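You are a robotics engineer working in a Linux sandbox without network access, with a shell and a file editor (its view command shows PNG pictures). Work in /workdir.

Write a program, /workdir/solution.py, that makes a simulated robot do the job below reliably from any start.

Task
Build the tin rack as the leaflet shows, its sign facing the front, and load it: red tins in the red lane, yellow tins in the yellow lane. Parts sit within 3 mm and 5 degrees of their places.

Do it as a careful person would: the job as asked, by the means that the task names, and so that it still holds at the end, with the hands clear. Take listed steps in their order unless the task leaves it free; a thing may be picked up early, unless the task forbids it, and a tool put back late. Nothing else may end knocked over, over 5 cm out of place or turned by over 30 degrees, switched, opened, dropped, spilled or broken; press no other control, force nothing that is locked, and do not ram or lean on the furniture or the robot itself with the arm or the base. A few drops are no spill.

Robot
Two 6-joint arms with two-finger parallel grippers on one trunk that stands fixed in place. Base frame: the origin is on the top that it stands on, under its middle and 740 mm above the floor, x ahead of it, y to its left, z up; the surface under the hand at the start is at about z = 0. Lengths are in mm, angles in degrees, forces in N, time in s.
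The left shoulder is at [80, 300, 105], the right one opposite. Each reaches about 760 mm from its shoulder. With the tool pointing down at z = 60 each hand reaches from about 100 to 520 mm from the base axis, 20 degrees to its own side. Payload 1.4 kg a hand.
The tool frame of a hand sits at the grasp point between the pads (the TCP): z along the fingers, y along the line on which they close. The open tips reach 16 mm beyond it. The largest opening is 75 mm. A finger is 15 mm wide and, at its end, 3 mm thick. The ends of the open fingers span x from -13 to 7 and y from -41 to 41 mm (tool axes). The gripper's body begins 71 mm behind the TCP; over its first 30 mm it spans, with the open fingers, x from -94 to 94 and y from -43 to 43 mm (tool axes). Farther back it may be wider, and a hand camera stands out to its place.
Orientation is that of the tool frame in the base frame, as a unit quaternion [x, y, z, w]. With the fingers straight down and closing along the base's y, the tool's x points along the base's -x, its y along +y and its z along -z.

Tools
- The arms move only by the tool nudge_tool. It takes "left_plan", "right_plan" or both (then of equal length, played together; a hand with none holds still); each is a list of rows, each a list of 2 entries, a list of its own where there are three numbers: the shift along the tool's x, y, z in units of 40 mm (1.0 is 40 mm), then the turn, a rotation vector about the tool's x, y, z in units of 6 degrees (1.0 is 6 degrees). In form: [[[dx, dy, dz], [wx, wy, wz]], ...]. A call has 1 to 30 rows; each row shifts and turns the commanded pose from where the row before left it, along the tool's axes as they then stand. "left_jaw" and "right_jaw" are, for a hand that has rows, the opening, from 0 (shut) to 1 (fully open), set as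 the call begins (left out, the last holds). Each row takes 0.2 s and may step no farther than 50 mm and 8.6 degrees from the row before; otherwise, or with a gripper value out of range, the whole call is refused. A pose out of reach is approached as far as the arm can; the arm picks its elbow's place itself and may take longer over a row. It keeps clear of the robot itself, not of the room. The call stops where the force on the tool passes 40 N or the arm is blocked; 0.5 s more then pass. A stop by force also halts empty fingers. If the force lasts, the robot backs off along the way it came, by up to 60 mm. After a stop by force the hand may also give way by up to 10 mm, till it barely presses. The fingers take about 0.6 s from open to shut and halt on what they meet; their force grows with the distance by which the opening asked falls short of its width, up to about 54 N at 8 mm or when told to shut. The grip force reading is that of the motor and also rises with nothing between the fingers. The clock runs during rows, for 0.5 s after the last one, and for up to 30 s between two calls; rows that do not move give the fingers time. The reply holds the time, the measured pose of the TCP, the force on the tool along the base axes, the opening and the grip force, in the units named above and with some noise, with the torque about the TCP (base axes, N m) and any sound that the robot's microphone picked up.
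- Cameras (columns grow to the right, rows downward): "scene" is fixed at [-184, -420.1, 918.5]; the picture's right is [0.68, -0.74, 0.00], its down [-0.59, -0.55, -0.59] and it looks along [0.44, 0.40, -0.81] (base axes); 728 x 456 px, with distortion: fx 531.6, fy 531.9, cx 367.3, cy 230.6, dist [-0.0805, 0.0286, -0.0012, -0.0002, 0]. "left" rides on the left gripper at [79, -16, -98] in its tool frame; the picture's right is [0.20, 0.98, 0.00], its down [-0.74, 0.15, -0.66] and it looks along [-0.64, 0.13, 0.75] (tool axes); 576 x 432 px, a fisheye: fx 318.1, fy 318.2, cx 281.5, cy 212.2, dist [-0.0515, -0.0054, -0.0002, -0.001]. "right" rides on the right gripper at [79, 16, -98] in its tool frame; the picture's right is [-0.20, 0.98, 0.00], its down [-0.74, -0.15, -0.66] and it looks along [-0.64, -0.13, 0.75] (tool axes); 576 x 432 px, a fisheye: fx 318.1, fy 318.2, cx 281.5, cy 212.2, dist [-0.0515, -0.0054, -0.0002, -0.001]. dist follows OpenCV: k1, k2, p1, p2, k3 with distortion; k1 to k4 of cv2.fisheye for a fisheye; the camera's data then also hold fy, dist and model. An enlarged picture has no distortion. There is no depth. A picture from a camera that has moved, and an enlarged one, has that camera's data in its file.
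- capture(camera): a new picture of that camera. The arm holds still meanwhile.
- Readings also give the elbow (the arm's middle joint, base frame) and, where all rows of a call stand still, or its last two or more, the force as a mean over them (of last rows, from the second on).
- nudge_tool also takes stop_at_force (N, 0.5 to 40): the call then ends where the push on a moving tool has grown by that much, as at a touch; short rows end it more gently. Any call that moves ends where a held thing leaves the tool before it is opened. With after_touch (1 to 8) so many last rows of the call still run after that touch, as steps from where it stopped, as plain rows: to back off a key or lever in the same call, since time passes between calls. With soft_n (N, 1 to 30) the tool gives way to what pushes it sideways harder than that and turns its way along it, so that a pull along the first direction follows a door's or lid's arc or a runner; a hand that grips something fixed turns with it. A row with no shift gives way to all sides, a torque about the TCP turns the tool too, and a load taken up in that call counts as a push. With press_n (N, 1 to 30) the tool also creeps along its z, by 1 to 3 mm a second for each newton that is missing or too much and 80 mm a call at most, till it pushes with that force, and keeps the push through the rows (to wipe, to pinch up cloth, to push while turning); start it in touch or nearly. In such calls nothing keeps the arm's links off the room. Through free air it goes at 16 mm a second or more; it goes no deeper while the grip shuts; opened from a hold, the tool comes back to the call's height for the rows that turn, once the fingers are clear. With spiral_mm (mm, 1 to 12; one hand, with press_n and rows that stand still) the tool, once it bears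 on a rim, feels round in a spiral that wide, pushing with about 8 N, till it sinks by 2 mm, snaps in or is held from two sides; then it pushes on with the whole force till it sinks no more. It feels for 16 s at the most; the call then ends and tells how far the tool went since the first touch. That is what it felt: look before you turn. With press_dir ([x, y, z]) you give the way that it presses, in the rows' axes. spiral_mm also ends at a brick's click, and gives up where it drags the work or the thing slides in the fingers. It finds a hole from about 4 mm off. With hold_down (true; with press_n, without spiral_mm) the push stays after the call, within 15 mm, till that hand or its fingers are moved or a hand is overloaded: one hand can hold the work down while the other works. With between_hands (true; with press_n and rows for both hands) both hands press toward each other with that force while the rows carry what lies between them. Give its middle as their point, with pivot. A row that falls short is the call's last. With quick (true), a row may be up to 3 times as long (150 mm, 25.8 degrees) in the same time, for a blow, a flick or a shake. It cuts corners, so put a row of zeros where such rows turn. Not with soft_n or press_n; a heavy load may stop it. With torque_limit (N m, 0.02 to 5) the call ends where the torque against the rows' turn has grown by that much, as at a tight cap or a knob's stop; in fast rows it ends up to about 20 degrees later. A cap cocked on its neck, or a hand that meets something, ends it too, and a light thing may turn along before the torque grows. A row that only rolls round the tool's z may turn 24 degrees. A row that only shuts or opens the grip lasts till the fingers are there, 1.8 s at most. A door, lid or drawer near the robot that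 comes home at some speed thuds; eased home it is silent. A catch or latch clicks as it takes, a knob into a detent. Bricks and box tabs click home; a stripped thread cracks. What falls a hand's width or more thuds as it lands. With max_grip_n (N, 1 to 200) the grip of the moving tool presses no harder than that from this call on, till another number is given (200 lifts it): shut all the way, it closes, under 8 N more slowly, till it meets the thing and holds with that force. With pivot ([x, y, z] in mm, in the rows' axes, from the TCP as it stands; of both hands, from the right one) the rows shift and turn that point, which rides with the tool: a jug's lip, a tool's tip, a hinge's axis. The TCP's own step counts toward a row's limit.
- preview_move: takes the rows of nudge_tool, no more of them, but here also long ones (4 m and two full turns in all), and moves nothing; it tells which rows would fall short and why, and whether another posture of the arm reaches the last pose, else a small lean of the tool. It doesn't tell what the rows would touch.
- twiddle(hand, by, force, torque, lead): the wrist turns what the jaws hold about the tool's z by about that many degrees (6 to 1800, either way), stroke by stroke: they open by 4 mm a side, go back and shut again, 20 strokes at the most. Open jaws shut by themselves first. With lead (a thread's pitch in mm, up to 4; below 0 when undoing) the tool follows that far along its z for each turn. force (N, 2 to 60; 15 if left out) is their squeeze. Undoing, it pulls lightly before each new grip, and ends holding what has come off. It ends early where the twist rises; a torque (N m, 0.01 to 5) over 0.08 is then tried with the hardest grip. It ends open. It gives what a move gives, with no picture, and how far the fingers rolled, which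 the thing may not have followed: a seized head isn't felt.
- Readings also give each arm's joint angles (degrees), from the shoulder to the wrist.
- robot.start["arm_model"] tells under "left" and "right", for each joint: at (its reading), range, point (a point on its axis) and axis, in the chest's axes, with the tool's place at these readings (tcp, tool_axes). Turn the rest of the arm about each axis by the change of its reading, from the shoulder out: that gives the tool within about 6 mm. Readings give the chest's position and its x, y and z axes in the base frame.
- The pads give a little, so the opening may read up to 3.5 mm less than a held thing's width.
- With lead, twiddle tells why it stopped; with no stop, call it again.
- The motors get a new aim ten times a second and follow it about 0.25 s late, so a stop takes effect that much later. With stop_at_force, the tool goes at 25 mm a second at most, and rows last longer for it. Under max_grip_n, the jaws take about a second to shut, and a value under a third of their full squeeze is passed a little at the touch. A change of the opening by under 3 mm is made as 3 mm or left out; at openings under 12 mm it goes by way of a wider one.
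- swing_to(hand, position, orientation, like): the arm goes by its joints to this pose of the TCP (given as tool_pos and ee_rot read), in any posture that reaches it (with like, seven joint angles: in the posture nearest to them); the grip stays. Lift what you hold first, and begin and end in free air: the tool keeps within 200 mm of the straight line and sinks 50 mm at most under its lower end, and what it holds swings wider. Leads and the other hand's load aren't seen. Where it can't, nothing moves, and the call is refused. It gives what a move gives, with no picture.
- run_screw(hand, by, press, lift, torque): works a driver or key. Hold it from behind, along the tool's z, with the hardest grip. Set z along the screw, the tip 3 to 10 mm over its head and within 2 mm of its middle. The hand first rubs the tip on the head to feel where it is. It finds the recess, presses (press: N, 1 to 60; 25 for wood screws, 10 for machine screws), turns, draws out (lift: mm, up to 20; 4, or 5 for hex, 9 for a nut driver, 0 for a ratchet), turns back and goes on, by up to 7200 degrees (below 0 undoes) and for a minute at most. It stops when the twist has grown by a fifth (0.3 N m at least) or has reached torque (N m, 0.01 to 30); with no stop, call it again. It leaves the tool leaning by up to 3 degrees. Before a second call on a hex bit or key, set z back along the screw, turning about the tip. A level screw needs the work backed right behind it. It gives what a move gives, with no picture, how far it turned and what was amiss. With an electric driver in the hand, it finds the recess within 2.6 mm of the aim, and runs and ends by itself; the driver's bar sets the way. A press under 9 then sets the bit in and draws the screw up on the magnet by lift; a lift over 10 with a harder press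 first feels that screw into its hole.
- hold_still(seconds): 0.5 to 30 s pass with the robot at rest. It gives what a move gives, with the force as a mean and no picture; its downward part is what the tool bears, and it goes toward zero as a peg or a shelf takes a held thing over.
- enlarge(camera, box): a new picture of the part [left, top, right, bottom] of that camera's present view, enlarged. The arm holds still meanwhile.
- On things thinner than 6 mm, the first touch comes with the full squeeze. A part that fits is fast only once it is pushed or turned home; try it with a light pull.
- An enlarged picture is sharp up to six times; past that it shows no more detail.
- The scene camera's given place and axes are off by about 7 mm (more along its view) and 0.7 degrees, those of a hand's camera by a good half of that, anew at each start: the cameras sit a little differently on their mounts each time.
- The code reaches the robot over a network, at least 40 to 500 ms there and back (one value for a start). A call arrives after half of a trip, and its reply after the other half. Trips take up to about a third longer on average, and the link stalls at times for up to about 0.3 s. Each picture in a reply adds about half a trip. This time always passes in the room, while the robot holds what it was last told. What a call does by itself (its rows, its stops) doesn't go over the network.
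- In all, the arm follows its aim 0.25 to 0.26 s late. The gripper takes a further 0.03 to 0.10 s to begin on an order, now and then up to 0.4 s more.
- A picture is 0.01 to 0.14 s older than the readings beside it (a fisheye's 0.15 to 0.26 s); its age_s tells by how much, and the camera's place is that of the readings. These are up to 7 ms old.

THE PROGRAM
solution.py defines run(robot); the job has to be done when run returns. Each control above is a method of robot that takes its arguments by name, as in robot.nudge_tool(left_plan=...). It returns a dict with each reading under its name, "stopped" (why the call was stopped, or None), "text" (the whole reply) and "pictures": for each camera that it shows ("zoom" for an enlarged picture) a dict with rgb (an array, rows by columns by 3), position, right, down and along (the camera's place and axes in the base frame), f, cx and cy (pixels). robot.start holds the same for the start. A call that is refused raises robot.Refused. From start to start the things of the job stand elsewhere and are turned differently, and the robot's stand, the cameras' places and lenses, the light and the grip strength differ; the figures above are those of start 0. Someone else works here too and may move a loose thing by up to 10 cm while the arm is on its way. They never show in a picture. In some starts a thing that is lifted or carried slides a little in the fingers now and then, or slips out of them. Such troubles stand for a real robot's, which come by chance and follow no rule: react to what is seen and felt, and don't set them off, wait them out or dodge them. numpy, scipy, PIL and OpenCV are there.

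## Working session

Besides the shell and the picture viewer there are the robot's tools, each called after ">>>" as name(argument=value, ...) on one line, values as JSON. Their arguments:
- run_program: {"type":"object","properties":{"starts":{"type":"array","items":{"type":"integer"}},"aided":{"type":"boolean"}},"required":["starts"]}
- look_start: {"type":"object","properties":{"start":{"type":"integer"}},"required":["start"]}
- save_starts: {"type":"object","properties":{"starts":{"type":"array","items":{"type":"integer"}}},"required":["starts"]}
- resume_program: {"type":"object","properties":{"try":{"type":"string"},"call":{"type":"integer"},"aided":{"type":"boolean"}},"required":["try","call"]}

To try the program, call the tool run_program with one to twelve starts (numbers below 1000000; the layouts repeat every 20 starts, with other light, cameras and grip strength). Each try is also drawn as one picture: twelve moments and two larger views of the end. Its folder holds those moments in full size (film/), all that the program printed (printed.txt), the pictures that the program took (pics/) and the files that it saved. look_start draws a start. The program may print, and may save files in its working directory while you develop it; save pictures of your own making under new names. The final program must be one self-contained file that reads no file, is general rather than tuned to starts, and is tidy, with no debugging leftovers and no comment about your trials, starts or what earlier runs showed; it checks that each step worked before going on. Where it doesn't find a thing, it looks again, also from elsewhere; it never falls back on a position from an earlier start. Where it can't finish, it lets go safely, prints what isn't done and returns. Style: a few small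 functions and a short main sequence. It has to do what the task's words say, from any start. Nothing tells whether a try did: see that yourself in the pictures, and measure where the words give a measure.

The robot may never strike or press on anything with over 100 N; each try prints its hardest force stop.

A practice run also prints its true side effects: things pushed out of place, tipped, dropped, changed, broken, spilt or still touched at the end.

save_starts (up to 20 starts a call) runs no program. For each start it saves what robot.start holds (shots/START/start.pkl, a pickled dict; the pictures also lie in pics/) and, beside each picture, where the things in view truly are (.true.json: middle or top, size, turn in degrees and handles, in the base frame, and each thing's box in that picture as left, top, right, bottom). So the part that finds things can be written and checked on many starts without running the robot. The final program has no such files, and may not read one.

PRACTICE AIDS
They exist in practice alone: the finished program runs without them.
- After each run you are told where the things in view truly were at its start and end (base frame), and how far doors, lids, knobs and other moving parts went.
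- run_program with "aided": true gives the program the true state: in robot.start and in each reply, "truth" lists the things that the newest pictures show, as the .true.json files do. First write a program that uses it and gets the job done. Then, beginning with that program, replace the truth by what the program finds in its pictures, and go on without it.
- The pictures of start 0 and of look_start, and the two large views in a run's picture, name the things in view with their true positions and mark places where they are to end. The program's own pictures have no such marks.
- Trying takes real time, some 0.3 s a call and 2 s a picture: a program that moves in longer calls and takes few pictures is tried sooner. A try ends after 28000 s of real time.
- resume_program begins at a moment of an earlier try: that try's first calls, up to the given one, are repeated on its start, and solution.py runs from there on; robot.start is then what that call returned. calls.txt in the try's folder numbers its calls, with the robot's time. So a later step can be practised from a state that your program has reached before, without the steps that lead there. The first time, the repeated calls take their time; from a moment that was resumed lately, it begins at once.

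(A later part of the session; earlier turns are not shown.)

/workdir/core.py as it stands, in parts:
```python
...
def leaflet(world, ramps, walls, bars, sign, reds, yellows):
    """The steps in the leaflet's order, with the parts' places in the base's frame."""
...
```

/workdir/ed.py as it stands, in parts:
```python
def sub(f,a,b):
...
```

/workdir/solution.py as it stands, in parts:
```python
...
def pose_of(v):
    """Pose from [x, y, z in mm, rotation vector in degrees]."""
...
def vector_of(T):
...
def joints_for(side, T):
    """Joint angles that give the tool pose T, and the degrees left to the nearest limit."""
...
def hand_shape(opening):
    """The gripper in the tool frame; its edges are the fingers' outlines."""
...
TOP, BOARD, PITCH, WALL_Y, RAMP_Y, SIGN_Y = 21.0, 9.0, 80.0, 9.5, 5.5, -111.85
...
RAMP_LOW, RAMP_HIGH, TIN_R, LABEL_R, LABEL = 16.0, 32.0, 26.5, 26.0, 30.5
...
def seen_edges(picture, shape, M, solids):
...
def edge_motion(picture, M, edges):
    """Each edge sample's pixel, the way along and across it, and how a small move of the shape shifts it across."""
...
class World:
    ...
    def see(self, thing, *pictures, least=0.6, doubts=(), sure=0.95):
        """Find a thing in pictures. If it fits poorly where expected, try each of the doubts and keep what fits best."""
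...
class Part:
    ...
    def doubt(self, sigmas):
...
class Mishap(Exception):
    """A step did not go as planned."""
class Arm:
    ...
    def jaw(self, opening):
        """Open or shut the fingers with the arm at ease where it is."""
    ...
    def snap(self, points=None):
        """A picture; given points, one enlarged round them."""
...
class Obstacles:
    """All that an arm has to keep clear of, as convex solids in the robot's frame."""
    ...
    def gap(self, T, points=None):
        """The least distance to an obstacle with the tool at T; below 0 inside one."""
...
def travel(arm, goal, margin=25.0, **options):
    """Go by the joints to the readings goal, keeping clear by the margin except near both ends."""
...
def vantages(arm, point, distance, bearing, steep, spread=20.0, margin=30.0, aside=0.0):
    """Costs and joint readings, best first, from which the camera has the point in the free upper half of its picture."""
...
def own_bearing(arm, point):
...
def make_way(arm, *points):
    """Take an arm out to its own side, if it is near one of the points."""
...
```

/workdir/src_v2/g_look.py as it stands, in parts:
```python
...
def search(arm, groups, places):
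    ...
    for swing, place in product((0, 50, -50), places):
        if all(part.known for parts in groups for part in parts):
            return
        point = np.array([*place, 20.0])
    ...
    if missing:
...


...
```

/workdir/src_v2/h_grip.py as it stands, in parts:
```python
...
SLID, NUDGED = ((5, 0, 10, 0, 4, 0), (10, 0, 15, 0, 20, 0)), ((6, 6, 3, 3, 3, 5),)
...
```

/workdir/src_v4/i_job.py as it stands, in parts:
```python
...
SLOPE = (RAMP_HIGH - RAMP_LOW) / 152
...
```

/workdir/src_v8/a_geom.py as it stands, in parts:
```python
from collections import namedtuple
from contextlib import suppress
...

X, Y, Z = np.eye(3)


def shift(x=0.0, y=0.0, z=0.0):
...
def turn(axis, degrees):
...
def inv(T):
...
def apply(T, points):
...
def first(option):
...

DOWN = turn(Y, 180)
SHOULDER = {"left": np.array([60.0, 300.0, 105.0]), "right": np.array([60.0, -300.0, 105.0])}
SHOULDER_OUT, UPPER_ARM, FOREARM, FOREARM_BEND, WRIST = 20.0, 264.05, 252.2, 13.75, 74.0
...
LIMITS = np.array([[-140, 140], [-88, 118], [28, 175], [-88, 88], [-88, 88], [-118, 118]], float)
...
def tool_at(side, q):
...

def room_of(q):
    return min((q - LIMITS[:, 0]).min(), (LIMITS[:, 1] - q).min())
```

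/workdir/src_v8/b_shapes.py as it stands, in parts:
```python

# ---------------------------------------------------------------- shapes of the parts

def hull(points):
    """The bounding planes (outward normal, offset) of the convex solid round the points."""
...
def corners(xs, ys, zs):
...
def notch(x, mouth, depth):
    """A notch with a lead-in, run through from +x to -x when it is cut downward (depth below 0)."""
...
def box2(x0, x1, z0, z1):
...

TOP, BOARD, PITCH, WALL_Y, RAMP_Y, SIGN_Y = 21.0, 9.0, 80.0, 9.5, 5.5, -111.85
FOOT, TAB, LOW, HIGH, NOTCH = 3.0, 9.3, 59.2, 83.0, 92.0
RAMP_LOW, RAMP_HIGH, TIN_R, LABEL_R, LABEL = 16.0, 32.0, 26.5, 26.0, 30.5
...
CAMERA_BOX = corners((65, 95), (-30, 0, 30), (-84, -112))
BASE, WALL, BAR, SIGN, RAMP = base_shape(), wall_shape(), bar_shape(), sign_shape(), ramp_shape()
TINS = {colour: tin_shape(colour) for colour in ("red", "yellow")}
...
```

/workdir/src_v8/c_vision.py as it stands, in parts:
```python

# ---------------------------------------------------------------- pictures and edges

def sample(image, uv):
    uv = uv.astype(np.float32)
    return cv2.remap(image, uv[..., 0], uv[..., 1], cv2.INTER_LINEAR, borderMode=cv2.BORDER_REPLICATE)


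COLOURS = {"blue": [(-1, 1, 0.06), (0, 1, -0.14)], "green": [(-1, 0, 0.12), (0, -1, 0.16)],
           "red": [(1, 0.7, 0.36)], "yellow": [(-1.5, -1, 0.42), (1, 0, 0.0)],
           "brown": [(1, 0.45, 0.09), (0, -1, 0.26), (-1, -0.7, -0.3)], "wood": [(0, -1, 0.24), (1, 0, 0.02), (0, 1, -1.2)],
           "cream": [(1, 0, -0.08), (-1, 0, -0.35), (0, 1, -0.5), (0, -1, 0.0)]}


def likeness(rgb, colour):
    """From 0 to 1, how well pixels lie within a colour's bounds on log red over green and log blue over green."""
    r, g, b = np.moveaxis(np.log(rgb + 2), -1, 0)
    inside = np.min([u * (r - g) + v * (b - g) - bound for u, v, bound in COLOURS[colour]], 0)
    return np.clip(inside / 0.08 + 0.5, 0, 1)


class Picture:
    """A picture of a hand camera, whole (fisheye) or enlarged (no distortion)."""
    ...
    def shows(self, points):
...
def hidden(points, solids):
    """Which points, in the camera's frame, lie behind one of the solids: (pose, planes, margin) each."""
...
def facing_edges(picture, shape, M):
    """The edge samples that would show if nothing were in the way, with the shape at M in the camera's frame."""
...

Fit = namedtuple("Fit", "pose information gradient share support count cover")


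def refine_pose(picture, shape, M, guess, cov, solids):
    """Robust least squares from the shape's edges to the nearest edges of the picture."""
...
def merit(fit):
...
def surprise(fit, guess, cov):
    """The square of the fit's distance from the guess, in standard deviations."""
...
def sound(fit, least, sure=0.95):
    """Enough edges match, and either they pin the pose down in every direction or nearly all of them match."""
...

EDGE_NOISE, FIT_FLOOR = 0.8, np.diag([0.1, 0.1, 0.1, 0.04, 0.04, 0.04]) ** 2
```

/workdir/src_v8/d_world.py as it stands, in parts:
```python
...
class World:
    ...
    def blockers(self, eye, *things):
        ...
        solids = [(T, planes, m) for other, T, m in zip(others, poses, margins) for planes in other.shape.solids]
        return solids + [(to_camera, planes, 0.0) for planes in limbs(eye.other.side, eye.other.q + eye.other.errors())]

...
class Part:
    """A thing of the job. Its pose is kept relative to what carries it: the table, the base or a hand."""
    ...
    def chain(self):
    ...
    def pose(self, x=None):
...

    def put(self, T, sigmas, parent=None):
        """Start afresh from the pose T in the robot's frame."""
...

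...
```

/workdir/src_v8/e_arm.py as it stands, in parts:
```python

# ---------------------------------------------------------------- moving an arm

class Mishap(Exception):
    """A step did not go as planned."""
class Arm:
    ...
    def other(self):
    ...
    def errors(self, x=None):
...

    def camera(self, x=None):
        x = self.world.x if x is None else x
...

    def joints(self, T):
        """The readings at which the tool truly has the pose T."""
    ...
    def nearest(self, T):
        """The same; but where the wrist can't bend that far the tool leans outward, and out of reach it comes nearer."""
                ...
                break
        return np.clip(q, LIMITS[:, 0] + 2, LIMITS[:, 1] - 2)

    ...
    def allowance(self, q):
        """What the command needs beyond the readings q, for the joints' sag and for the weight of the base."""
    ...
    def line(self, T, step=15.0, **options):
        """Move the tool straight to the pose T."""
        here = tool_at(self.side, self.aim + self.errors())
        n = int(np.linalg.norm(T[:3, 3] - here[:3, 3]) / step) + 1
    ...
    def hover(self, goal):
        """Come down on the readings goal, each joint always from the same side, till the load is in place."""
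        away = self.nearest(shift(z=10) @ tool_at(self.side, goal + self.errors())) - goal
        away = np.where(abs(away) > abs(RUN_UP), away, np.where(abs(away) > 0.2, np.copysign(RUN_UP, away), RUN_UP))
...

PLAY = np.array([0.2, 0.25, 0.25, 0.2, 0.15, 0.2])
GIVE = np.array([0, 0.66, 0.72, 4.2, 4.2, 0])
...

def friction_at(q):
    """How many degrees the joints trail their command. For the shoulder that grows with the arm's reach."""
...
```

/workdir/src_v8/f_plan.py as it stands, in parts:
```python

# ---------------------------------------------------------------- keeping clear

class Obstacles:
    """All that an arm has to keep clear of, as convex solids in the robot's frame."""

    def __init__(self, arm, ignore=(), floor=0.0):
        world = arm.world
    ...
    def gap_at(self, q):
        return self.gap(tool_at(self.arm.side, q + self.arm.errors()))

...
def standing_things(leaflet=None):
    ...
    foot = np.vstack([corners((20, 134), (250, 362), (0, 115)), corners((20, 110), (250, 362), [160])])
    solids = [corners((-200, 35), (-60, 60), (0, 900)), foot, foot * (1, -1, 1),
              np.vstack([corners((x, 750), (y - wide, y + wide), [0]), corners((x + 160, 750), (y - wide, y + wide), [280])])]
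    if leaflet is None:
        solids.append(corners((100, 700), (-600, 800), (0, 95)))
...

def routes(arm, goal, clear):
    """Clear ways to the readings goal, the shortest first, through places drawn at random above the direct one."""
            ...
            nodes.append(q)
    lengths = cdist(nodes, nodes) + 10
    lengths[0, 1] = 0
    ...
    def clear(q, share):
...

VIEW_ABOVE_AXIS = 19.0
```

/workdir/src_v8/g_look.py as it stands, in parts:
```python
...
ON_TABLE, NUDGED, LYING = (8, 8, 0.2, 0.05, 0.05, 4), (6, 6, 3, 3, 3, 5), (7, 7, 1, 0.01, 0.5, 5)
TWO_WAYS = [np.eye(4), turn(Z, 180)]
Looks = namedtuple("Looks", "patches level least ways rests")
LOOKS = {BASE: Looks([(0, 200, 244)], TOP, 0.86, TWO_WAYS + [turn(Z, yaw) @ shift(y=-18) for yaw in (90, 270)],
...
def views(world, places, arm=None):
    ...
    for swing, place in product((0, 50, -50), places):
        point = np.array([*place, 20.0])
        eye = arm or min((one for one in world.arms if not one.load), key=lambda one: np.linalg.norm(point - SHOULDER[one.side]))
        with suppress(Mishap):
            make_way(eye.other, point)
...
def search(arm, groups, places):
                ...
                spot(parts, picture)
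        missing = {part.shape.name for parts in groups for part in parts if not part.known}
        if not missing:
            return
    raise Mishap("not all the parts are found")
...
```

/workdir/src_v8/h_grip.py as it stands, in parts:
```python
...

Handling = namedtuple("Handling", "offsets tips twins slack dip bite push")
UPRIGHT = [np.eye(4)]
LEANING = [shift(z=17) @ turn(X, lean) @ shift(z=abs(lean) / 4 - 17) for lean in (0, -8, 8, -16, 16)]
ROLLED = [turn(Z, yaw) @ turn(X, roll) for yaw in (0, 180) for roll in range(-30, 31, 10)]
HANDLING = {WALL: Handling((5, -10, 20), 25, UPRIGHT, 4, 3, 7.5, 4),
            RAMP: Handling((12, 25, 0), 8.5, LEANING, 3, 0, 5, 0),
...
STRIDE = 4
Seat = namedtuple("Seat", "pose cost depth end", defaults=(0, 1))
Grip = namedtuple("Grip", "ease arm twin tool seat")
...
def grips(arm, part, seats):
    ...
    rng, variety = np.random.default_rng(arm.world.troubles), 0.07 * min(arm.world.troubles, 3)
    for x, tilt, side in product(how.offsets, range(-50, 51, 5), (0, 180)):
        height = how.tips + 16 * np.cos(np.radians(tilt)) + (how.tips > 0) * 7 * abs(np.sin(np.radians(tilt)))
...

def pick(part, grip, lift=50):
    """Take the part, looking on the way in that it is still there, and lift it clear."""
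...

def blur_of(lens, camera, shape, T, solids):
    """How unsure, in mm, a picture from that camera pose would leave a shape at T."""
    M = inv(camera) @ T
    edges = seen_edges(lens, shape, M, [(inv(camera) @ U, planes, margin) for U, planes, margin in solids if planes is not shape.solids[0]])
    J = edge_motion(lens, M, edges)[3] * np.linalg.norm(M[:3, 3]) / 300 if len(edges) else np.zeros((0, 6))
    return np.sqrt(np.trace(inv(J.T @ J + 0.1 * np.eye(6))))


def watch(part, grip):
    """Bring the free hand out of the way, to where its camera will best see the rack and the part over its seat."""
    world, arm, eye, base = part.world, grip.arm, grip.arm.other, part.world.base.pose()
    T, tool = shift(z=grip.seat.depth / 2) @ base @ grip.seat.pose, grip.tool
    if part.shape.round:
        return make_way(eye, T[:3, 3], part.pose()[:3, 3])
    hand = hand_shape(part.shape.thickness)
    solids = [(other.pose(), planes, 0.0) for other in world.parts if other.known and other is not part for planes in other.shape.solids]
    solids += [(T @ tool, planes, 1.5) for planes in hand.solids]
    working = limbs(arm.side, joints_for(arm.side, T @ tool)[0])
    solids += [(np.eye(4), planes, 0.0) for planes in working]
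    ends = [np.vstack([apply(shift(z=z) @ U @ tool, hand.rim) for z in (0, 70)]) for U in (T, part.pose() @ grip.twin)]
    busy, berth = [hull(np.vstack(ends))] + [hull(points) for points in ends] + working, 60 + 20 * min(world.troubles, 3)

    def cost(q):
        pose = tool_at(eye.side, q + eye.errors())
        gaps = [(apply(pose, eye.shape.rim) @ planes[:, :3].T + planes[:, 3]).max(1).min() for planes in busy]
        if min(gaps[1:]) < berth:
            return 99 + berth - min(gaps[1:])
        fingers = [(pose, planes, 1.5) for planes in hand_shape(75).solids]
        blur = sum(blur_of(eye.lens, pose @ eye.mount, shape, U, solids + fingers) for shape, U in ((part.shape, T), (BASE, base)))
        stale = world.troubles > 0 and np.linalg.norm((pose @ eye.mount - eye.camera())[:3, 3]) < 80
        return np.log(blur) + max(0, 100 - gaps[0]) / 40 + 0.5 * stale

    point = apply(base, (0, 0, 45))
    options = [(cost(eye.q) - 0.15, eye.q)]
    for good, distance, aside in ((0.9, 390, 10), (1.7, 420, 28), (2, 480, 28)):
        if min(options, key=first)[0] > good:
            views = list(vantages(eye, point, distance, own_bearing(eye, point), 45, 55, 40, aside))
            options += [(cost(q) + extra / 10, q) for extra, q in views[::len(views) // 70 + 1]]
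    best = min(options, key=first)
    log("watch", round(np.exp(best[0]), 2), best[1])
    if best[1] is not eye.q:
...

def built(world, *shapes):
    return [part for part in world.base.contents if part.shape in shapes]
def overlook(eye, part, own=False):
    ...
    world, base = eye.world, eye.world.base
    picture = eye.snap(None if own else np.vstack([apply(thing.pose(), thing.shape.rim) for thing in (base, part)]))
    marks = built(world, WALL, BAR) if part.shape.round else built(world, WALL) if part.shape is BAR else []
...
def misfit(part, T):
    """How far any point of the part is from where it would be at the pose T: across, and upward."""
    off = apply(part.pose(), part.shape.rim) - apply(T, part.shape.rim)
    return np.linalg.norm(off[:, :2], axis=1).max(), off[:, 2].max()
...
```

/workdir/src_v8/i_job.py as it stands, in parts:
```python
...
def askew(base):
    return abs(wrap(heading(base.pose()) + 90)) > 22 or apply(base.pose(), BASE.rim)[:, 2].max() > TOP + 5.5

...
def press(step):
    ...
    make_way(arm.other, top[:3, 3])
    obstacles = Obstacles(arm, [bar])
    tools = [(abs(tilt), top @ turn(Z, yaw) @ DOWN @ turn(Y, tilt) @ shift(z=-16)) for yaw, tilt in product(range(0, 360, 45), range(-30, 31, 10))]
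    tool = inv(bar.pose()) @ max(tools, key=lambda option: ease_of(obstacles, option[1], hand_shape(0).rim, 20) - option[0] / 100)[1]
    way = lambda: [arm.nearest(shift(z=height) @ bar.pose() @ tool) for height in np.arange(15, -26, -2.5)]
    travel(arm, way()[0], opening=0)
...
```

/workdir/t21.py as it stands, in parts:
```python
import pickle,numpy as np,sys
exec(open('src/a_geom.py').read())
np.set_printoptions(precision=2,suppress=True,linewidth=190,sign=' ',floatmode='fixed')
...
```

```bash
cd /workdir && grep -n ".\{121,\}" src/*.py | grep -v "log(" | sed 's/^src\///'
```

```text
b_shapes.py:74:        if a[2] != FOOT and np.cross(sides[i - 1], side)[1] < -0.5 * np.linalg.norm(side) * np.linalg.norm(sides[i - 1]):
b_shapes.py:96:    shape.rim = np.vstack([corners((-100, 100), np.linspace(-122, 122, 13), (0, TOP)), corners(range(-80, 81, 20), (-122, 122), (0, TOP))])
b_shapes.py:108:    profile = ([(-85, FOOT), (85, FOOT), (85, TAB), (105, TAB), (105, HIGH)] + notch(NOTCH, HIGH, -12) + [(74, HIGH), (-66, LOW)]
b_shapes.py:110:    pieces = [box2(-85, 85, FOOT, TAB + 1), box2(-105, 105, TAB, LOW), [(-66, LOW), (105, LOW - 1), (105, HIGH), (74, HIGH)]]
c_vision.py:12:           "brown": [(1, 0.45, 0.09), (0, -1, 0.26), (-1, -0.7, -0.3)], "wood": [(0, -1, 0.24), (1, 0, 0.02), (0, 1, -1.2)],
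c_vision.py:98:        before, after = (likeness(sample(picture.image, line[:, 1:-1] + d * across[:, None]), shape.colour) for d in (-2, 2))
c_vision.py:151:    hits = (abs(error) < max(1.6 if shape.round else 1, 0.3 * np.median(np.linalg.norm(J[:, :3], axis=1)))) & (strength > 0)
c_vision.py:154:    return Fit(M, H, J.T @ (w * error), hits.mean(), support, len(edges), len(edges) / len(facing_edges(picture, shape, M)))
c_vision.py:186:            slides = [shift(*way * d * axis) for d in np.arange(3, 3 * np.sqrt(axis @ cov[:3, :3] @ axis) + 1, 3) for way in (1, -1)]
c_vision.py:187:            best = max([best] + [refine(best.pose @ slide) for slide in slides], key=lambda fit: merit(fit) - 0.003 * surprise(fit, guess, cov))
c_vision.py:196:    clear = (picture.shows(points) & ~hidden(points, solids) & (np.linalg.norm(points, axis=1) < 700)).reshape(likely.shape)
d_world.py:34:        return (lambda x: inv(eye.camera(x)) @ thing.pose(x)), np.unique(np.r_[eye.chain(), eye.mount_error, thing.chain()])
d_world.py:64:        """Fit a thing in a picture and learn from the fit if it is sound. Gives whether it is, a score and its weight."""
d_world.py:72:        """Find a thing in pictures. If it fits poorly where expected, try each of the doubts and keep what fits best."""
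e_arm.py:70:        """The same; but where the wrist can't bend that far the tool leans outward, and out of reach it comes nearer."""
e_arm.py:99:            commands.append(np.clip(q + self.allowance(q) + friction_at(q) * self.way, LIMITS[:, 0] + 1, LIMITS[:, 1] - 1))
e_arm.py:163:            picture = Picture(robot.enlarge(camera=self.side, box=np.r_[middle - half, middle + half].tolist())["pictures"]["zoom"], self)
f_plan.py:12:            solids += limbs(arm.other.side, arm.other.q + arm.other.errors()) + [hull(apply(arm.other.pose(), arm.other.shape.rim))]
f_plan.py:35:    return [hull(np.vstack([a + cube, b + cube])) for a, b in zip(joints, joints[1:])] + [hull(apply(frames[-1], CAMERA_BOX))]
f_plan.py:46:              np.vstack([corners((x, 750), (y - wide, y + wide), [0]), corners((x + 160, 750), (y - wide, y + wide), [280])])]
f_plan.py:58:        return all(map(clear, rng.permutation(np.linspace(nodes[i], nodes[j], int(abs(nodes[j] - nodes[i]).max() / 2.5) + 2))))
f_plan.py:67:            q = np.clip(q + size * rng.normal([0, -35, 20, 0, 0, 0], [6, 12, 22, 18, 8, 5]), LIMITS[:, 0] + 4, LIMITS[:, 1] - 4)
f_plan.py:99:        return obstacles.gap_at(q) >= min([share * margin] + [gap + share * 0.15 * np.linalg.norm(at - end) for end, gap in ends])
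f_plan.py:109:    """Costs and joint readings, best first, from which the camera has the point in the free upper half of its picture."""
f_plan.py:113:        sight = shift(*point) @ turn(Z, bearing + rng.uniform(-spread, spread)) @ turn(Y, 180 - slant) @ turn(Z, rng.uniform(0, 180))
f_plan.py:117:            cost = abs(slant - steep) / 30 + 3 * abs(reach / distance - 1) + np.linalg.norm(q - arm.q) / 200 + abs(q[4]) / 100
g_look.py:10:         KIT: Looks([(-23, 196, 12), (23, 196, 12)], 38, 0.76, [way @ shift(y=46) for way in TWO_WAYS], [(0, ON_TABLE)]),
g_look.py:12:         **{tin: Looks([(0, 64, 52)], 42, 0.8, [np.eye(4)], [(36, LYING), (TIN_R, LYING), (60, (7, 7, 12, 0.01, 8, 5))]) for tin in TINS.values()}}
g_look.py:54:            locate(missing[0], picture, [(T @ shift(z=level) @ way, sigmas) for level, sigmas in rests for way in looks.ways])
g_look.py:61:        eye = arm or min((one for one in world.arms if not one.load), key=lambda one: np.linalg.norm(point - SHOULDER[one.side]))
g_look.py:149:    backs = [part.pose()[0, 3] + (130 if part is world.base else 50) for part in world.parts if part.shape in (BASE, TINS["red"])]
g_look.py:171:    ramps, reds, yellows = ([Part(world, shape) for _ in range(n)] for shape, n in ((RAMP, 2), (TINS["red"], 3), (TINS["yellow"], 3)))
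h_grip.py:15:PECKS = [(0, 0)] + [(1.5 * size * x, 1.2 * size * y) for size in (1, 2) for x, y in ((1, 1), (-1, -1), (1, -1), (-1, 1))]
h_grip.py:25:    return free if free < 0 else min(free, (min(obstacles.gap(T @ shift(z=-back), points) for back in (0, 20, 45)) - 0.5) / 4, 1)
h_grip.py:43:        ease, twin = max(((ease_of(here, part.pose() @ twin @ tool, points, 12) - abs(twin[1, 2]) * (2 if part.shape is RAMP else 0.5), twin)
h_grip.py:47:            cost = abs(tilt) / 100 + abs(x - max(how.offsets[0], 0)) / 100 + (part.shape in (BAR, SIGN)) * inv(tool)[0, 3] / 300
h_grip.py:95:        if not (world.see(part, picture, least=least, doubts=[] if in_rails else [NUDGED]) or world.see(part, picture, sure=sure)):
h_grip.py:120:    edges = seen_edges(lens, shape, M, [(inv(camera) @ U, planes, margin) for U, planes, margin in solids if planes is not shape.solids[0]])
h_grip.py:132:    solids = [(other.pose(), planes, 0.0) for other in world.parts if other.known and other is not part for planes in other.shape.solids]
h_grip.py:137:    busy, berth = [hull(np.vstack(ends))] + [hull(points) for points in ends] + working, 60 + 20 * min(world.troubles, 3)
h_grip.py:145:        blur = sum(blur_of(eye.lens, pose @ eye.mount, shape, U, solids + fingers) for shape, U in ((part.shape, T), (BASE, base)))
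h_grip.py:297:    seat = max((seat._replace(end=end) for end in (1, -1)), key=lambda seat: room_of(way_down(arm, part, seat, clearance=25)[0]))
i_job.py:15:    on_ramp = lambda y: shift(x, y, TOP - 5 + (RAMP_LOW + RAMP_HIGH) / 2 + SLOPE * (y - RAMP_Y) + TIN_R * np.hypot(1, SLOPE))
i_job.py:31:    steps += [snug_step(left, bar, shift(0, WALL_Y + y, TOP - 8 + top - 28), 28) for bar, y, top in zip(bars[::-1], (NOTCH, -NOTCH), (HIGH, LOW))]
i_job.py:48:        way = [at(place, z, 0) for place in np.linspace(here, spot, 6)] + [at(spot, z, share) for share in np.linspace(0, 1, 13)]
i_job.py:52:    spot = max(product(range(200, 310, 20), home[1] + np.arange(-70, 71, 10)), key=lambda place: room(way_over(place)[::3], 25))
i_job.py:58:    """Take the bare base by its middle rib and turn it, by a quarter or so at most, till its front is nearer the robot."""
i_job.py:63:            options += [turning_way(base, yaw, z, arm, tool) for z, arm, tool in product((26, 38, 55, 75), base.world.arms, tools)]
i_job.py:105:    pictures = [arm.snap(np.vstack([apply(part.pose(), part.shape.rim) for part in [base] + base.contents])) for arm in world.arms]
i_job.py:213:    tools = [(abs(tilt), top @ turn(Z, yaw) @ DOWN @ turn(Y, tilt) @ shift(z=-16)) for yaw, tilt in product(range(0, 360, 45), range(-30, 31, 10))]
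i_job.py:214:    tool = inv(bar.pose()) @ max(tools, key=lambda option: ease_of(obstacles, option[1], hand_shape(0).rim, 20) - option[0] / 100)[1]
```

```bash
cd /workdir && cat > tidy1.py <<'E'
from ed import sub
import re
# ---- a_geom
sub('a_geom.py','from collections import namedtuple','''"""Build the tin rack as its leaflet shows and load it.

The hand cameras find the parts by fitting the edges of their shapes. The same fits tell the errors of the arms,
so that a held part can be lined up with its seat, lowered lightly into it and then seen to be there.
Lengths are in mm, angles in degrees; poses are 4 x 4 matrices.
"""
from collections import namedtuple''')
sub('a_geom.py','''X, Y, Z = np.eye(3)
''','''
# ---------------------------------------------------------------- poses

X, Y, Z = np.eye(3)
''')
sub('a_geom.py','''DOWN = turn(Y, 180)
''','''# ---------------------------------------------------------------- the build of an arm

DOWN = turn(Y, 180)
''')
# ---- b_shapes
s=open('src/b_shapes.py').read()
a=s.index('TOP, BOARD, PITCH'); b=s.index('BASE, WALL, BAR, SIGN, RAMP = ')
block=s[a:b]; s=s[:a]+s[b:]
s=s.replace('shapes of the parts\n\n','shapes of the parts\n\n'+block+'\n\n'); open('src/b_shapes.py','w').write(s)
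sub('b_shapes.py','''        if a[2] != FOOT and np.cross(sides[i - 1], side)[1] < -0.5 * np.linalg.norm(side) * np.linalg.norm(sides[i - 1]):
''','''        sharp = np.cross(sides[i - 1], side)[1] < -0.5 * np.linalg.norm(side) * np.linalg.norm(sides[i - 1])
        if sharp and a[2] != FOOT:
''')
sub('b_shapes.py','''(0, TOP)), corners(range(-80''','''(0, TOP)),
                           corners(range(-80''')
sub('b_shapes.py','''    profile = ([(-85, FOOT), (85, FOOT), (85, TAB), (105, TAB), (105, HIGH)] + notch(NOTCH, HIGH, -12) + [(74, HIGH), (-66, LOW)]
               + notch(-NOTCH, LOW, -12) + [(-105, LOW), (-105, TAB), (-85, TAB)])
    pieces = [box2(-85, 85, FOOT, TAB + 1), box2(-105, 105, TAB, LOW), [(-66''','''    profile = ([(-85, FOOT), (85, FOOT), (85, TAB), (105, TAB), (105, HIGH)] + notch(NOTCH, HIGH, -12)
               + [(74, HIGH), (-66, LOW)] + notch(-NOTCH, LOW, -12) + [(-105, LOW), (-105, TAB), (-85, TAB)])
    pieces = [box2(-85, 85, FOOT, TAB + 1), box2(-105, 105, TAB, LOW),
              [(-66''')
# ---- c_vision
sub('c_vision.py','''

EDGE_NOISE, FIT_FLOOR = 0.8, np.diag([0.1, 0.1, 0.1, 0.04, 0.04, 0.04]) ** 2
''','')
s=open('src/c_vision.py').read()
a=s.index('COLOURS = '); b=s.index('def likeness'); s=s[:a]+s[b:]
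s=s.replace('Fit = namedtuple("Fit", "pose information gradient share support count cover")\n\n\n','')
s=s.replace('pictures and edges\n\n','''pictures and edges

COLOURS = {"blue": [(-1, 1, 0.06), (0, 1, -0.14)],
           "green": [(-1, 0, 0.12), (0, -1, 0.16)],
           "red": [(1, 0.7, 0.36)],
           "yellow": [(-1.5, -1, 0.42), (1, 0, 0.0)],
           "brown": [(1, 0.45, 0.09), (0, -1, 0.26), (-1, -0.7, -0.3)],
           "wood": [(0, -1, 0.24), (1, 0, 0.02), (0, 1, -1.2)],
           "cream": [(1, 0, -0.08), (-1, 0, -0.35), (0, 1, -0.5), (0, -1, 0.0)]}
EDGE_NOISE, FIT_FLOOR = 0.8, np.diag([0.1, 0.1, 0.1, 0.04, 0.04, 0.04]) ** 2

# Of count edge samples in view, a share matches; support: that share for the direction that is least pinned down;
# cover: how much of the shape is in view.
Fit = namedtuple("Fit", "pose information gradient share support count cover")


'''); open('src/c_vision.py','w').write(s.rstrip('\n')+'\n')
sub('c_vision.py','''        before, after = (likeness(sample(picture.image, line[:, 1:-1] + d * across[:, None]), shape.colour) for d in (-2, 2))
''','''        before, after = (likeness(sample(picture.image, line[:, 1:-1] + d * across[:, None]), shape.colour)
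                         for d in (-2, 2))
''')
sub('c_vision.py','''    hits = (abs(error) < max(1.6 if shape.round else 1, 0.3 * np.median(np.linalg.norm(J[:, :3], axis=1)))) & (strength > 0)
''','''    within = max(1.6 if shape.round else 1, 0.3 * np.median(np.linalg.norm(J[:, :3], axis=1)))
    hits = (abs(error) < within) & (strength > 0)
''')
sub('c_vision.py','''    return Fit(M, H, J.T @ (w * error), hits.mean(), support, len(edges), len(edges) / len(facing_edges(picture, shape, M)))
''','''    cover = len(edges) / len(facing_edges(picture, shape, M))
    return Fit(M, H, J.T @ (w * error), hits.mean(), support, len(edges), cover)
''')
sub('c_vision.py','''            slides = [shift(*way * d * axis) for d in np.arange(3, 3 * np.sqrt(axis @ cov[:3, :3] @ axis) + 1, 3) for way in (1, -1)]
            best = max([best] + [refine(best.pose @ slide) for slide in slides], key=lambda fit: merit(fit) - 0.003 * surprise(fit, guess, cov))
''','''            slides = np.arange(3, 3 * np.sqrt(axis @ cov[:3, :3] @ axis) + 1, 3)
            fits = [refine(best.pose @ shift(*way * slide * axis)) for slide in slides for way in (1, -1)]
            best = max([best] + fits, key=lambda fit: merit(fit) - 0.003 * surprise(fit, guess, cov))
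''')
sub('c_vision.py','''    clear = (picture.shows(points) & ~hidden(points, solids) & (np.linalg.norm(points, axis=1) < 700)).reshape(likely.shape)
    view, near = np.where(clear, likely, 0.25).astype(np.float32), corners(*[np.arange(-180, 181, 4)] * 2, [0])
    scores = []
''','''    clear = picture.shows(points) & ~hidden(points, solids) & (np.linalg.norm(points, axis=1) < 700)
    view = np.where(clear.reshape(likely.shape), likely, 0.25).astype(np.float32)
    near, scores = corners(*[np.arange(-180, 181, 4)] * 2, [0]), []
''')
# ---- d_world
sub('d_world.py','''        return (lambda x: inv(eye.camera(x)) @ thing.pose(x)), np.unique(np.r_[eye.chain(), eye.mount_error, thing.chain()])
''','''        index = np.unique(np.r_[eye.chain(), eye.mount_error, thing.chain()])
        return lambda x: inv(eye.camera(x)) @ thing.pose(x), index
''')
sub('d_world.py','Fit a thing in a picture and learn from the fit if it is sound. Gives whether it is, a score and its weight.','Fit a thing in a picture and learn from a sound fit. Gives whether it is sound, a score and its weight.')
sub('d_world.py','If it fits poorly where expected, try each of the doubts and keep what fits best.','If it fits poorly where expected, try each doubt and keep what fits best.')
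sub('d_world.py','limbs(eye.other.side, eye.other.q + eye.other.errors())','eye.other.limbs()')
sub('d_world.py','''    def put(self, T, sigmas, parent=None):''','''    def points(self):
        return apply(self.pose(), self.shape.rim)

    def put(self, T, sigmas, parent=None):''')
# ---- e_arm
s=open('src/e_arm.py').read()
a=s.index('PLAY = np.array'); b=s.index('def friction_at'); block=s[a:b]; s=s[:a]+s[b:]
s=s.replace('moving an arm\n\n','moving an arm\n\n'+block); open('src/e_arm.py','w').write(s)
sub('e_arm.py',"The same; but where the wrist can't bend that far the tool leans outward, and out of reach it comes nearer.","The same; but where the wrist can't bend that far the tool leans out, and out of reach it comes nearer.")
sub('e_arm.py','''            commands.append(np.clip(q + self.allowance(q) + friction_at(q) * self.way, LIMITS[:, 0] + 1, LIMITS[:, 1] - 1))
''','''            commands.append(within_limits(q + self.allowance(q) + friction_at(q) * self.way, 1))
''')
sub('e_arm.py','np.clip(q, LIMITS[:, 0] + 2, LIMITS[:, 1] - 2)','within_limits(q, 2)')
sub('a_geom.py','''def room_of(q):''','''def within_limits(q, spare):
    return np.clip(q, LIMITS[:, 0] + spare, LIMITS[:, 1] - spare)


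def room_of(q):''')
sub('e_arm.py','''            picture = Picture(robot.enlarge(camera=self.side, box=np.r_[middle - half, middle + half].tolist())["pictures"]["zoom"], self)
''','''            box = np.r_[middle - half, middle + half].tolist()
            picture = Picture(robot.enlarge(camera=self.side, box=box)["pictures"]["zoom"], self)
''')
sub('e_arm.py','''    def camera(self, x=None):''','''    def pose_at(self, q):
        return tool_at(self.side, q + self.errors())

    def limbs(self):
        return limbs(self.side, self.q + self.errors())

    def camera(self, x=None):''')
sub('e_arm.py','here = tool_at(self.side, self.aim + self.errors())','here = self.pose_at(self.aim)')
sub('e_arm.py','tool_at(self.side, goal + self.errors())','self.pose_at(goal)')
# ---- f_plan
sub('f_plan.py','limbs(arm.other.side, arm.other.q + arm.other.errors())','arm.other.limbs()')
sub('f_plan.py','tool_at(self.arm.side, q + self.arm.errors())','self.arm.pose_at(q)')
sub('f_plan.py','''    return [hull(np.vstack([a + cube, b + cube])) for a, b in zip(joints, joints[1:])] + [hull(apply(frames[-1], CAMERA_BOX))]
''','''    solids = [np.vstack([a + cube, b + cube]) for a, b in zip(joints, joints[1:])] + [apply(frames[-1], CAMERA_BOX)]
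    return [hull(points) for points in solids]
''')
sub('f_plan.py','''    solids = [corners((-200, 35), (-60, 60), (0, 900)), foot, foot * (1, -1, 1),
              np.vstack([corners((x, 750), (y - wide, y + wide), [0]), corners((x + 160, 750), (y - wide, y + wide), [280])])]
''','''    stand = np.vstack([corners((x + back, 750), (y - wide, y + wide), [z]) for back, z in ((0, 0), (160, 280))])
    solids = [corners((-200, 35), (-60, 60), (0, 900)), foot, foot * (1, -1, 1), stand]
''')
s=open('src/f_plan.py').read()
a=s.index('def routes'); b=s.index('    lengths = cdist')
s=s[:a]+'''def waypoint(arm, goal, size, rng):
    """Joint readings drawn at random above the direct way to the readings goal."""
    q = arm.q + (goal - arm.q) * np.clip(rng.uniform(-0.4, 1.4), 0, 1)
    if rng.random() < 0.5:
        return arm.nearest(shift(*size * rng.normal([0, 0, 100], 45)) @ arm.pose_at(q))
    return within_limits(q + size * rng.normal([0, -35, 20, 0, 0, 0], [6, 12, 22, 18, 8, 5]), 4)


def routes(arm, goal, clear):
    """Clear ways to the readings goal, the shortest first."""
    rng, nodes = np.random.default_rng(1), [arm.q, goal]

    @lru_cache(None)
    def passable(i, j):
        way = np.linspace(nodes[i], nodes[j], int(abs(nodes[j] - nodes[i]).max() / 2.5) + 2)
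        return all(map(clear, rng.permutation(way)))

    if passable(0, 1):
        yield [goal]
    nodes += filter(clear, [waypoint(arm, goal, size, rng) for size in np.linspace(0.15, 1, 120)])
'''+s[b:]
s=s.replace('\n\nVIEW_ABOVE_AXIS = 19.0\n','').replace('keeping clear\n\n','keeping clear\n\nVIEW_ABOVE_AXIS = 19.0\n\n\n')
open('src/f_plan.py','w').write(s.rstrip('\n')+'\n')
sub('f_plan.py','''        return obstacles.gap_at(q) >= min([share * margin] + [gap + share * 0.15 * np.linalg.norm(at - end) for end, gap in ends])
''','''        near_ends = [gap + share * 0.15 * np.linalg.norm(at - end) for end, gap in ends]
        return obstacles.gap_at(q) >= min(share * margin, *near_ends)
''')
sub('f_plan.py','from which the camera has the point in the free upper half of its picture.','that bring the point into the free upper half of the picture.')
sub('f_plan.py','''        sight = shift(*point) @ turn(Z, bearing + rng.uniform(-spread, spread)) @ turn(Y, 180 - slant) @ turn(Z, rng.uniform(0, 180))
        T = sight @ shift(z=-reach) @ turn(Y, rng.uniform(-aside, aside)) @ turn(X, -VIEW_ABOVE_AXIS) @ inv(arm.mount)
''','''        sight = shift(*point) @ turn(Z, bearing + rng.uniform(-spread, spread)) @ turn(Y, 180 - slant)
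        lens = sight @ turn(Z, rng.uniform(0, 180)) @ shift(z=-reach)
        T = lens @ turn(Y, rng.uniform(-aside, aside)) @ turn(X, -VIEW_ABOVE_AXIS) @ inv(arm.mount)
''')
sub('f_plan.py','''            cost = abs(slant - steep) / 30 + 3 * abs(reach / distance - 1) + np.linalg.norm(q - arm.q) / 200 + abs(q[4]) / 100
            options.append((cost, T, q))
    options.sort(key=lambda option: option[0])
''','''            cost = abs(slant - steep) / 30 + 3 * abs(reach / distance - 1)
            options.append((cost + np.linalg.norm(q - arm.q) / 200 + abs(q[4]) / 100, T, q))
    options.sort(key=first)
''')
# ---- g_look
sub('g_look.py','''Looks = namedtuple(''','''
# How a thing shows from above: coloured patches at a level, the least share of its edges that must match,
# the ways round that it may lie, and the heights at which it may rest, each with its doubts.
Looks = namedtuple(''')
sub('g_look.py','''38, 0.76, [way @ shift(y=46) for way in TWO_WAYS], [(0, ON_TABLE)]),''','''38, 0.76, [way @ shift(y=46) for way in TWO_WAYS],
                    [(0, ON_TABLE)]),''')
sub('g_look.py','''[np.eye(4)], [(36, LYING), (TIN_R, LYING), (60, (7, 7, 12, 0.01, 8, 5))]) for tin in TINS.values()}}''','''[np.eye(4)],
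                       [(36, LYING), (TIN_R, LYING), (60, (7, 7, 12, 0.01, 8, 5))]) for tin in TINS.values()}}''')
sub('g_look.py','''            locate(missing[0], picture, [(T @ shift(z=level) @ way, sigmas) for level, sigmas in rests for way in looks.ways])
''','''            guesses = [(T @ shift(z=level) @ way, sigmas) for level, sigmas in rests for way in looks.ways]
            locate(missing[0], picture, guesses)
''')
sub('g_look.py','''        point = np.array([*place, 20.0])
        eye = arm or min((one for one in world.arms if not one.load), key=lambda one: np.linalg.norm(point - SHOULDER[one.side]))
''','''        point, free = np.array([*place, 20.0]), [one for one in world.arms if not one.load]
        eye = arm or min(free, key=lambda one: np.linalg.norm(point - SHOULDER[one.side]))
''')
sub('g_look.py','''        missing = {part.shape.name for parts in groups for part in parts if not part.known}
        if not missing:
''','''        if all(part.known for parts in groups for part in parts):
''')
sub('g_look.py','''    backs = [part.pose()[0, 3] + (130 if part is world.base else 50) for part in world.parts if part.shape in (BASE, TINS["red"])]
    world.leaflet[0] = max(world.leaflet[0], *backs)
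''','''    backs = [part.pose()[0, 3] + 50 for part in world.parts if part.shape is TINS["red"]]
    world.leaflet[0] = max(world.leaflet[0], world.base.pose()[0, 3] + 130, *backs)
''')
sub('g_look.py','''    ramps, reds, yellows = ([Part(world, shape) for _ in range(n)] for shape, n in ((RAMP, 2), (TINS["red"], 3), (TINS["yellow"], 3)))
''','''    ramps = [Part(world, RAMP) for _ in range(2)]
    reds, yellows = ([Part(world, TINS[colour]) for _ in range(3)] for colour in ("red", "yellow"))
''')
E
python3 tidy1.py && python3 build.py final && python3 lint.py && tail -c 200 src/c_vision.py && tail -c 150 src/f_plan.py
```

```text
unused global run
long refine_pose 27
long pick 28
long watch 33
1700 lines; >120: 19 >130: 10
[i, j]))
        x, y, _ = abs(apply(inv(found[-1]), corners(xs, ys, [0])).T.reshape(3, *best.shape))
        best[(x < 0.7 * patches[0][1]) & (y < max(0.7 * patches[0][2], 20))] = 0
    return found
(q - arm.q) / 200 + abs(q[4]) / 100, T, q))
    options.sort(key=first)
    return ((cost, q) for cost, T, q in options if obstacles.gap(T) > margin)
```

```bash
cd /workdir && cat > tidy2.py <<'E'
from ed import sub
H='h_grip.py'
sub(H,'''Handling = namedtuple("Handling", "offsets tips twins slack dip bite push")
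UPRIGHT''','''UPRIGHT''')
sub(H,'''HANDLING = {WALL:''','''
# Where along a part the fingers may go, how high their tips stay and which turns of the part serve as well;
# how high it may stand and still count as in; how far its leading corner is tilted, sunk and pushed along.
Handling = namedtuple("Handling", "offsets tips twins slack dip bite push")
HANDLING = {WALL:''')
sub(H,'''PECKS = [(0, 0)] + [(1.5 * size * x, 1.2 * size * y) for size in (1, 2) for x, y in ((1, 1), (-1, -1), (1, -1), (-1, 1))]
''','''PECKS = [(0, 0)] + [(1.5 * n * x, 1.2 * n * y) for n in (1, 2) for x, y in ((1, 1), (-1, -1), (1, -1), (-1, 1))]
''')
sub(H,'''Seat = namedtuple(''','''
# A pose in the base's frame where a part may be let go, how deep it lies, and which end goes in first.
Seat = namedtuple(''')
sub(H,'''    return free if free < 0 else min(free, (min(obstacles.gap(T @ shift(z=-back), points) for back in (0, 20, 45)) - 0.5) / 4, 1)
''','''    if free < 0:
        return free
    return min(free, (min(obstacles.gap(T @ shift(z=-back), points) for back in (0, 20, 45)) - 0.5) / 4, 1)
''')
sub(H,'''    for x, tilt, side in product(how.offsets''','''    awkward = lambda twin: abs(twin[1, 2]) * (2 if part.shape is RAMP else 0.5)
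    for x, tilt, side in product(how.offsets''')
sub(H,'''tool, points, 12) - abs(twin[1, 2]) * (2 if part.shape is RAMP else 0.5), twin)''','''tool, points, 12) - awkward(twin), twin)''')
sub(H,''' / 100 + (part.shape in (BAR, SIGN)) * inv(tool)[0, 3] / 300
            cost += variety * rng.random()
''',''' / 100 + variety * rng.random()
            cost += (part.shape in (BAR, SIGN)) * inv(tool)[0, 3] / 300
''')
s=open('src/'+H).read()
a=s.index('def pick('); b=s.index('def blur_of')
s=s[:a]+'''def approach(part, grip):
    """Bring the open fingers round the part, looking on the way in that it is still there. Gives the tool's goal."""
    world, arm = part.world, grip.arm
    goal = lambda back: part.pose() @ grip.twin @ grip.tool @ shift(z=-back)
    travel(arm, arm.nearest(goal(60)), opening=min(part.shape.thickness + 22, 73))
    doubts, sure = [] if part.parent is world.kit else [NUDGED], 0.8 - 0.1 * min(world.troubles, 2)
    part.doubt((4 if part.shape.round else 1.5, 1.5, 0.5, 0, 0, 0.5))
    for back, least in ((22, 0.6), (0, 0.5)):
        picture = arm.snap()
        if not (world.see(part, picture, least=least, doubts=doubts) or world.see(part, picture, sure=sure)):
            part.known = False
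            raise Mishap(f"the {part.shape.name} is not where it was")
        arm.line(goal(back), 12)
    return goal(0)


def draw_out(arm, part):
    """Draw a gripped plate up out of the rails of the parts board, or leave it there if it sticks."""
    start = arm.pose()
    arm.line(shift(z=22) @ start, 12, touching=True)
    log("rise", (arm.pose() - start)[:3, 3])
    if arm.pose()[2, 3] < start[2, 3] + 12:
        arm.line(start, 12, touching=True)
        release(arm, part.shape.thickness + 16)
        arm.world.kit.doubt(ON_TABLE)
        part.known = False
        raise Mishap(f"the {part.shape.name} sticks in its rails")


def pick(part, grip, lift=50):
    """Take the part and lift it clear."""
    arm = grip.arm
    approach(part, grip)
    arm.jaw(0)
    check_grip(arm, part)
    start = arm.pose()
    off = vector_of(inv(part.pose() @ grip.twin @ grip.tool) @ start) * (1, 0, 1, 0, 1, 0)
    if part.parent is part.world.kit:
        draw_out(arm, part)
    part.origin = start, part.pose(), part.parent
    part.put(arm.pose() @ inv(grip.tool @ pose_of(off)), (2, 0.6, 2, 0.7, 1.5, 0.7), arm)
    arm.line(shift(z=lift) @ start, 12)
    check_grip(arm, part)


'''+s[b:]
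s=s.replace(" that it is still there. Gives the tool's goal."," that it is still there.").replace("    return goal(0)\n","")
a=s.index('def blur_of'); b=s.index('def built')
s=s[:a]+'''def blur_of(lens, camera, shape, T, solids):
    """How unsure, in mm, a picture from that camera pose would leave a shape at T."""
    M = inv(camera) @ T
    others = [(inv(camera) @ U, planes, margin) for U, planes, margin in solids if planes is not shape.solids[0]]
    edges = seen_edges(lens, shape, M, others)
    J = edge_motion(lens, M, edges)[3] * np.linalg.norm(M[:3, 3]) / 300 if len(edges) else np.zeros((0, 6))
    return np.sqrt(np.trace(inv(J.T @ J + 0.1 * np.eye(6))))


def view_cost(part, grip, T):
    """A function that tells how poorly the free arm, at given joint readings, would watch the part held at T."""
    world, arm, eye, hand = part.world, grip.arm, grip.arm.other, hand_shape(part.shape.thickness)
    working, berth = limbs(arm.side, joints_for(arm.side, T @ grip.tool)[0]), 60 + 20 * min(world.troubles, 3)
    others = [other for other in world.parts if other.known and other is not part]
    solids = [(other.pose(), planes, 0.0) for other in others for planes in other.shape.solids]
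    solids += [(T @ grip.tool, planes, 1.5) for planes in hand.solids]
    solids += [(np.eye(4), planes, 0.0) for planes in working]
    ends = [np.vstack([apply(shift(z=z) @ U @ grip.tool, hand.rim) for z in (0, 70)])
            for U in (T, part.pose() @ grip.twin)]
    busy = [hull(np.vstack(ends))] + [hull(points) for points in ends] + working

    def cost(q):
        pose = eye.pose_at(q)
        gaps = [(apply(pose, eye.shape.rim) @ planes[:, :3].T + planes[:, 3]).max(1).min() for planes in busy]
        if min(gaps[1:]) < berth:
            return 99 + berth - min(gaps[1:])
        hiding = solids + [(pose, planes, 1.5) for planes in hand_shape(75).solids]
        blur = sum(blur_of(eye.lens, pose @ eye.mount, shape, U, hiding)
                   for shape, U in ((part.shape, T), (BASE, world.base.pose())))
        stale = world.troubles > 0 and np.linalg.norm((pose @ eye.mount - eye.camera())[:3, 3]) < 80
        return np.log(blur) + max(0, 100 - gaps[0]) / 40 + 0.5 * stale

    return cost


def watch(part, grip):
    """Bring the free hand out of the way, to where its camera will best see the rack and the part over its seat."""
    eye, base = grip.arm.other, part.world.base.pose()
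    T = shift(z=grip.seat.depth / 2) @ base @ grip.seat.pose
    if part.shape.round:
        return make_way(eye, T[:3, 3], part.pose()[:3, 3])
    point, cost = apply(base, (0, 0, 45)), view_cost(part, grip, T)
    options = [(cost(eye.q) - 0.15, eye.q)]
    for good, distance, aside in ((0.9, 390, 10), (1.7, 420, 28), (2, 480, 28)):
        if min(options, key=first)[0] > good:
            views = list(vantages(eye, point, distance, own_bearing(eye, point), 45, 55, 40, aside))
            options += [(cost(q) + extra / 10, q) for extra, q in views[::len(views) // 70 + 1]]
    best = min(options, key=first)[1]
    log("watch", round(np.exp(min(options, key=first)[0]), 2), best)
    if best is not eye.q:
        travel(eye, best, opening=75)


'''+s[b:]
open('src/'+H,'w').write(s)
sub(H,'np.vstack([apply(thing.pose(), thing.shape.rim) for thing in (base, part)])','np.vstack([base.points(), part.points()])')
sub(H,'off = apply(part.pose(), part.shape.rim) - apply(T','off = part.points() - apply(T')
sub(H,'''    seat = max((seat._replace(end=end) for end in (1, -1)), key=lambda seat: room_of(way_down(arm, part, seat, clearance=25)[0]))
    travel(arm, way_down(arm, part, seat, clearance=25)[0], 35)
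''','''    over = lambda seat: way_down(arm, part, seat, clearance=25)[0]
    seat = max((seat._replace(end=end) for end in (1, -1)), key=lambda seat: room_of(over(seat)))
    travel(arm, over(seat), 35)
''')
J='i_job.py'
sub(J,'''    on_ramp = lambda y: shift(x, y, TOP - 5 + (RAMP_LOW + RAMP_HIGH) / 2 + SLOPE * (y - RAMP_Y) + TIN_R * np.hypot(1, SLOPE))
''','''    middle = TOP - 5 + (RAMP_LOW + RAMP_HIGH) / 2 + TIN_R * np.hypot(1, SLOPE)
    on_ramp = lambda y: shift(x, y, middle + SLOPE * (y - RAMP_Y))
''')
sub(J,''', 28) for bar, y, top in zip(''',''', 28)
              for bar, y, top in zip(''')
sub(J,'''        way = [at(place, z, 0) for place in np.linspace(here, spot, 6)] + [at(spot, z, share) for share in np.linspace(0, 1, 13)]
''','''        way = [at(place, z, 0) for place in np.linspace(here, spot, 6)]
        way += [at(spot, z, share) for share in np.linspace(0, 1, 13)]
''')
sub(J,'''    spot = max(product(range(200, 310, 20), home[1] + np.arange(-70, 71, 10)), key=lambda place: room(way_over(place)[::3], 25))
''','''    spots = product(range(200, 310, 20), home[1] + np.arange(-70, 71, 10))
    spot = max(spots, key=lambda place: room(way_over(place)[::3], 25))
''')
sub(J,'Take the bare base by its middle rib and turn it, by a quarter or so at most, till its front is nearer the robot.','Take the bare base by its middle rib and turn its front toward the robot, by a quarter turn or so at most.')
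sub(J,'''            options += [turning_way(base, yaw, z, arm, tool) for z, arm, tool in product((26, 38, 55, 75), base.world.arms, tools)]
''','''            options += [turning_way(base, yaw, *how) for how in product((26, 38, 55, 75), base.world.arms, tools)]
''')
sub(J,'apply(base.pose(), BASE.rim)[:, 2].max()','base.points()[:, 2].max()')
sub(J,'np.vstack([apply(part.pose(), part.shape.rim) for part in [base] + base.contents])','np.vstack([part.points() for part in [base] + base.contents])')
sub(J,'''    obstacles = Obstacles(arm, [bar])
    tools = [(abs(tilt), top @ turn(Z, yaw) @ DOWN @ turn(Y, tilt) @ shift(z=-16)) for yaw, tilt in product(range(0, 360, 45), range(-30, 31, 10))]
    tool = inv(bar.pose()) @ max(tools, key=lambda option: ease_of(obstacles, option[1], hand_shape(0).rim, 20) - option[0] / 100)[1]
''','''    obstacles, options = Obstacles(arm, [bar]), []
    for yaw, tilt in product(range(0, 360, 45), range(-30, 31, 10)):
        T = top @ turn(Z, yaw) @ DOWN @ turn(Y, tilt) @ shift(z=-16)
        options.append((ease_of(obstacles, T, hand_shape(0).rim, 20) - abs(tilt) / 100, inv(bar.pose()) @ T))
    tool = max(options, key=first)[1]
''')
E
python3 tidy2.py && python3 build.py final && python3 lint.py && grep -n ".\{121,\}" solution.py; bash dryall.sh | grep -v "^The rack" | cut -c1-150
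```

```text
unused global run
long refine_pose 27
1737 lines; >120: 0 >130: 0
Traceback (most recent call last):
  File "/workdir/dry.py", line 2, in <module>
    from devlib import *
  File "/workdir/devlib.py", line 3, in <module>
    from core import *
  File "/workdir/core.py", line 134, in <module>
    CAMERA_BOX = corners((65, 95), (-30, 0, 30), (-84, -112))
                 ^^^^^^^
NameError: name 'corners' is not defined
Traceback (most recent call last):
  File "/workdir/dry.py", line 2, in <module>
    from devlib import *
  File "/workdir/devlib.py", line 3, in <module>
    from core import *
  File "/workdir/core.py", line 134, in <module>
    CAMERA_BOX = corners((65, 95), (-30, 0, 30), (-84, -112))
                 ^^^^^^^
NameError: name 'corners' is not defined
```

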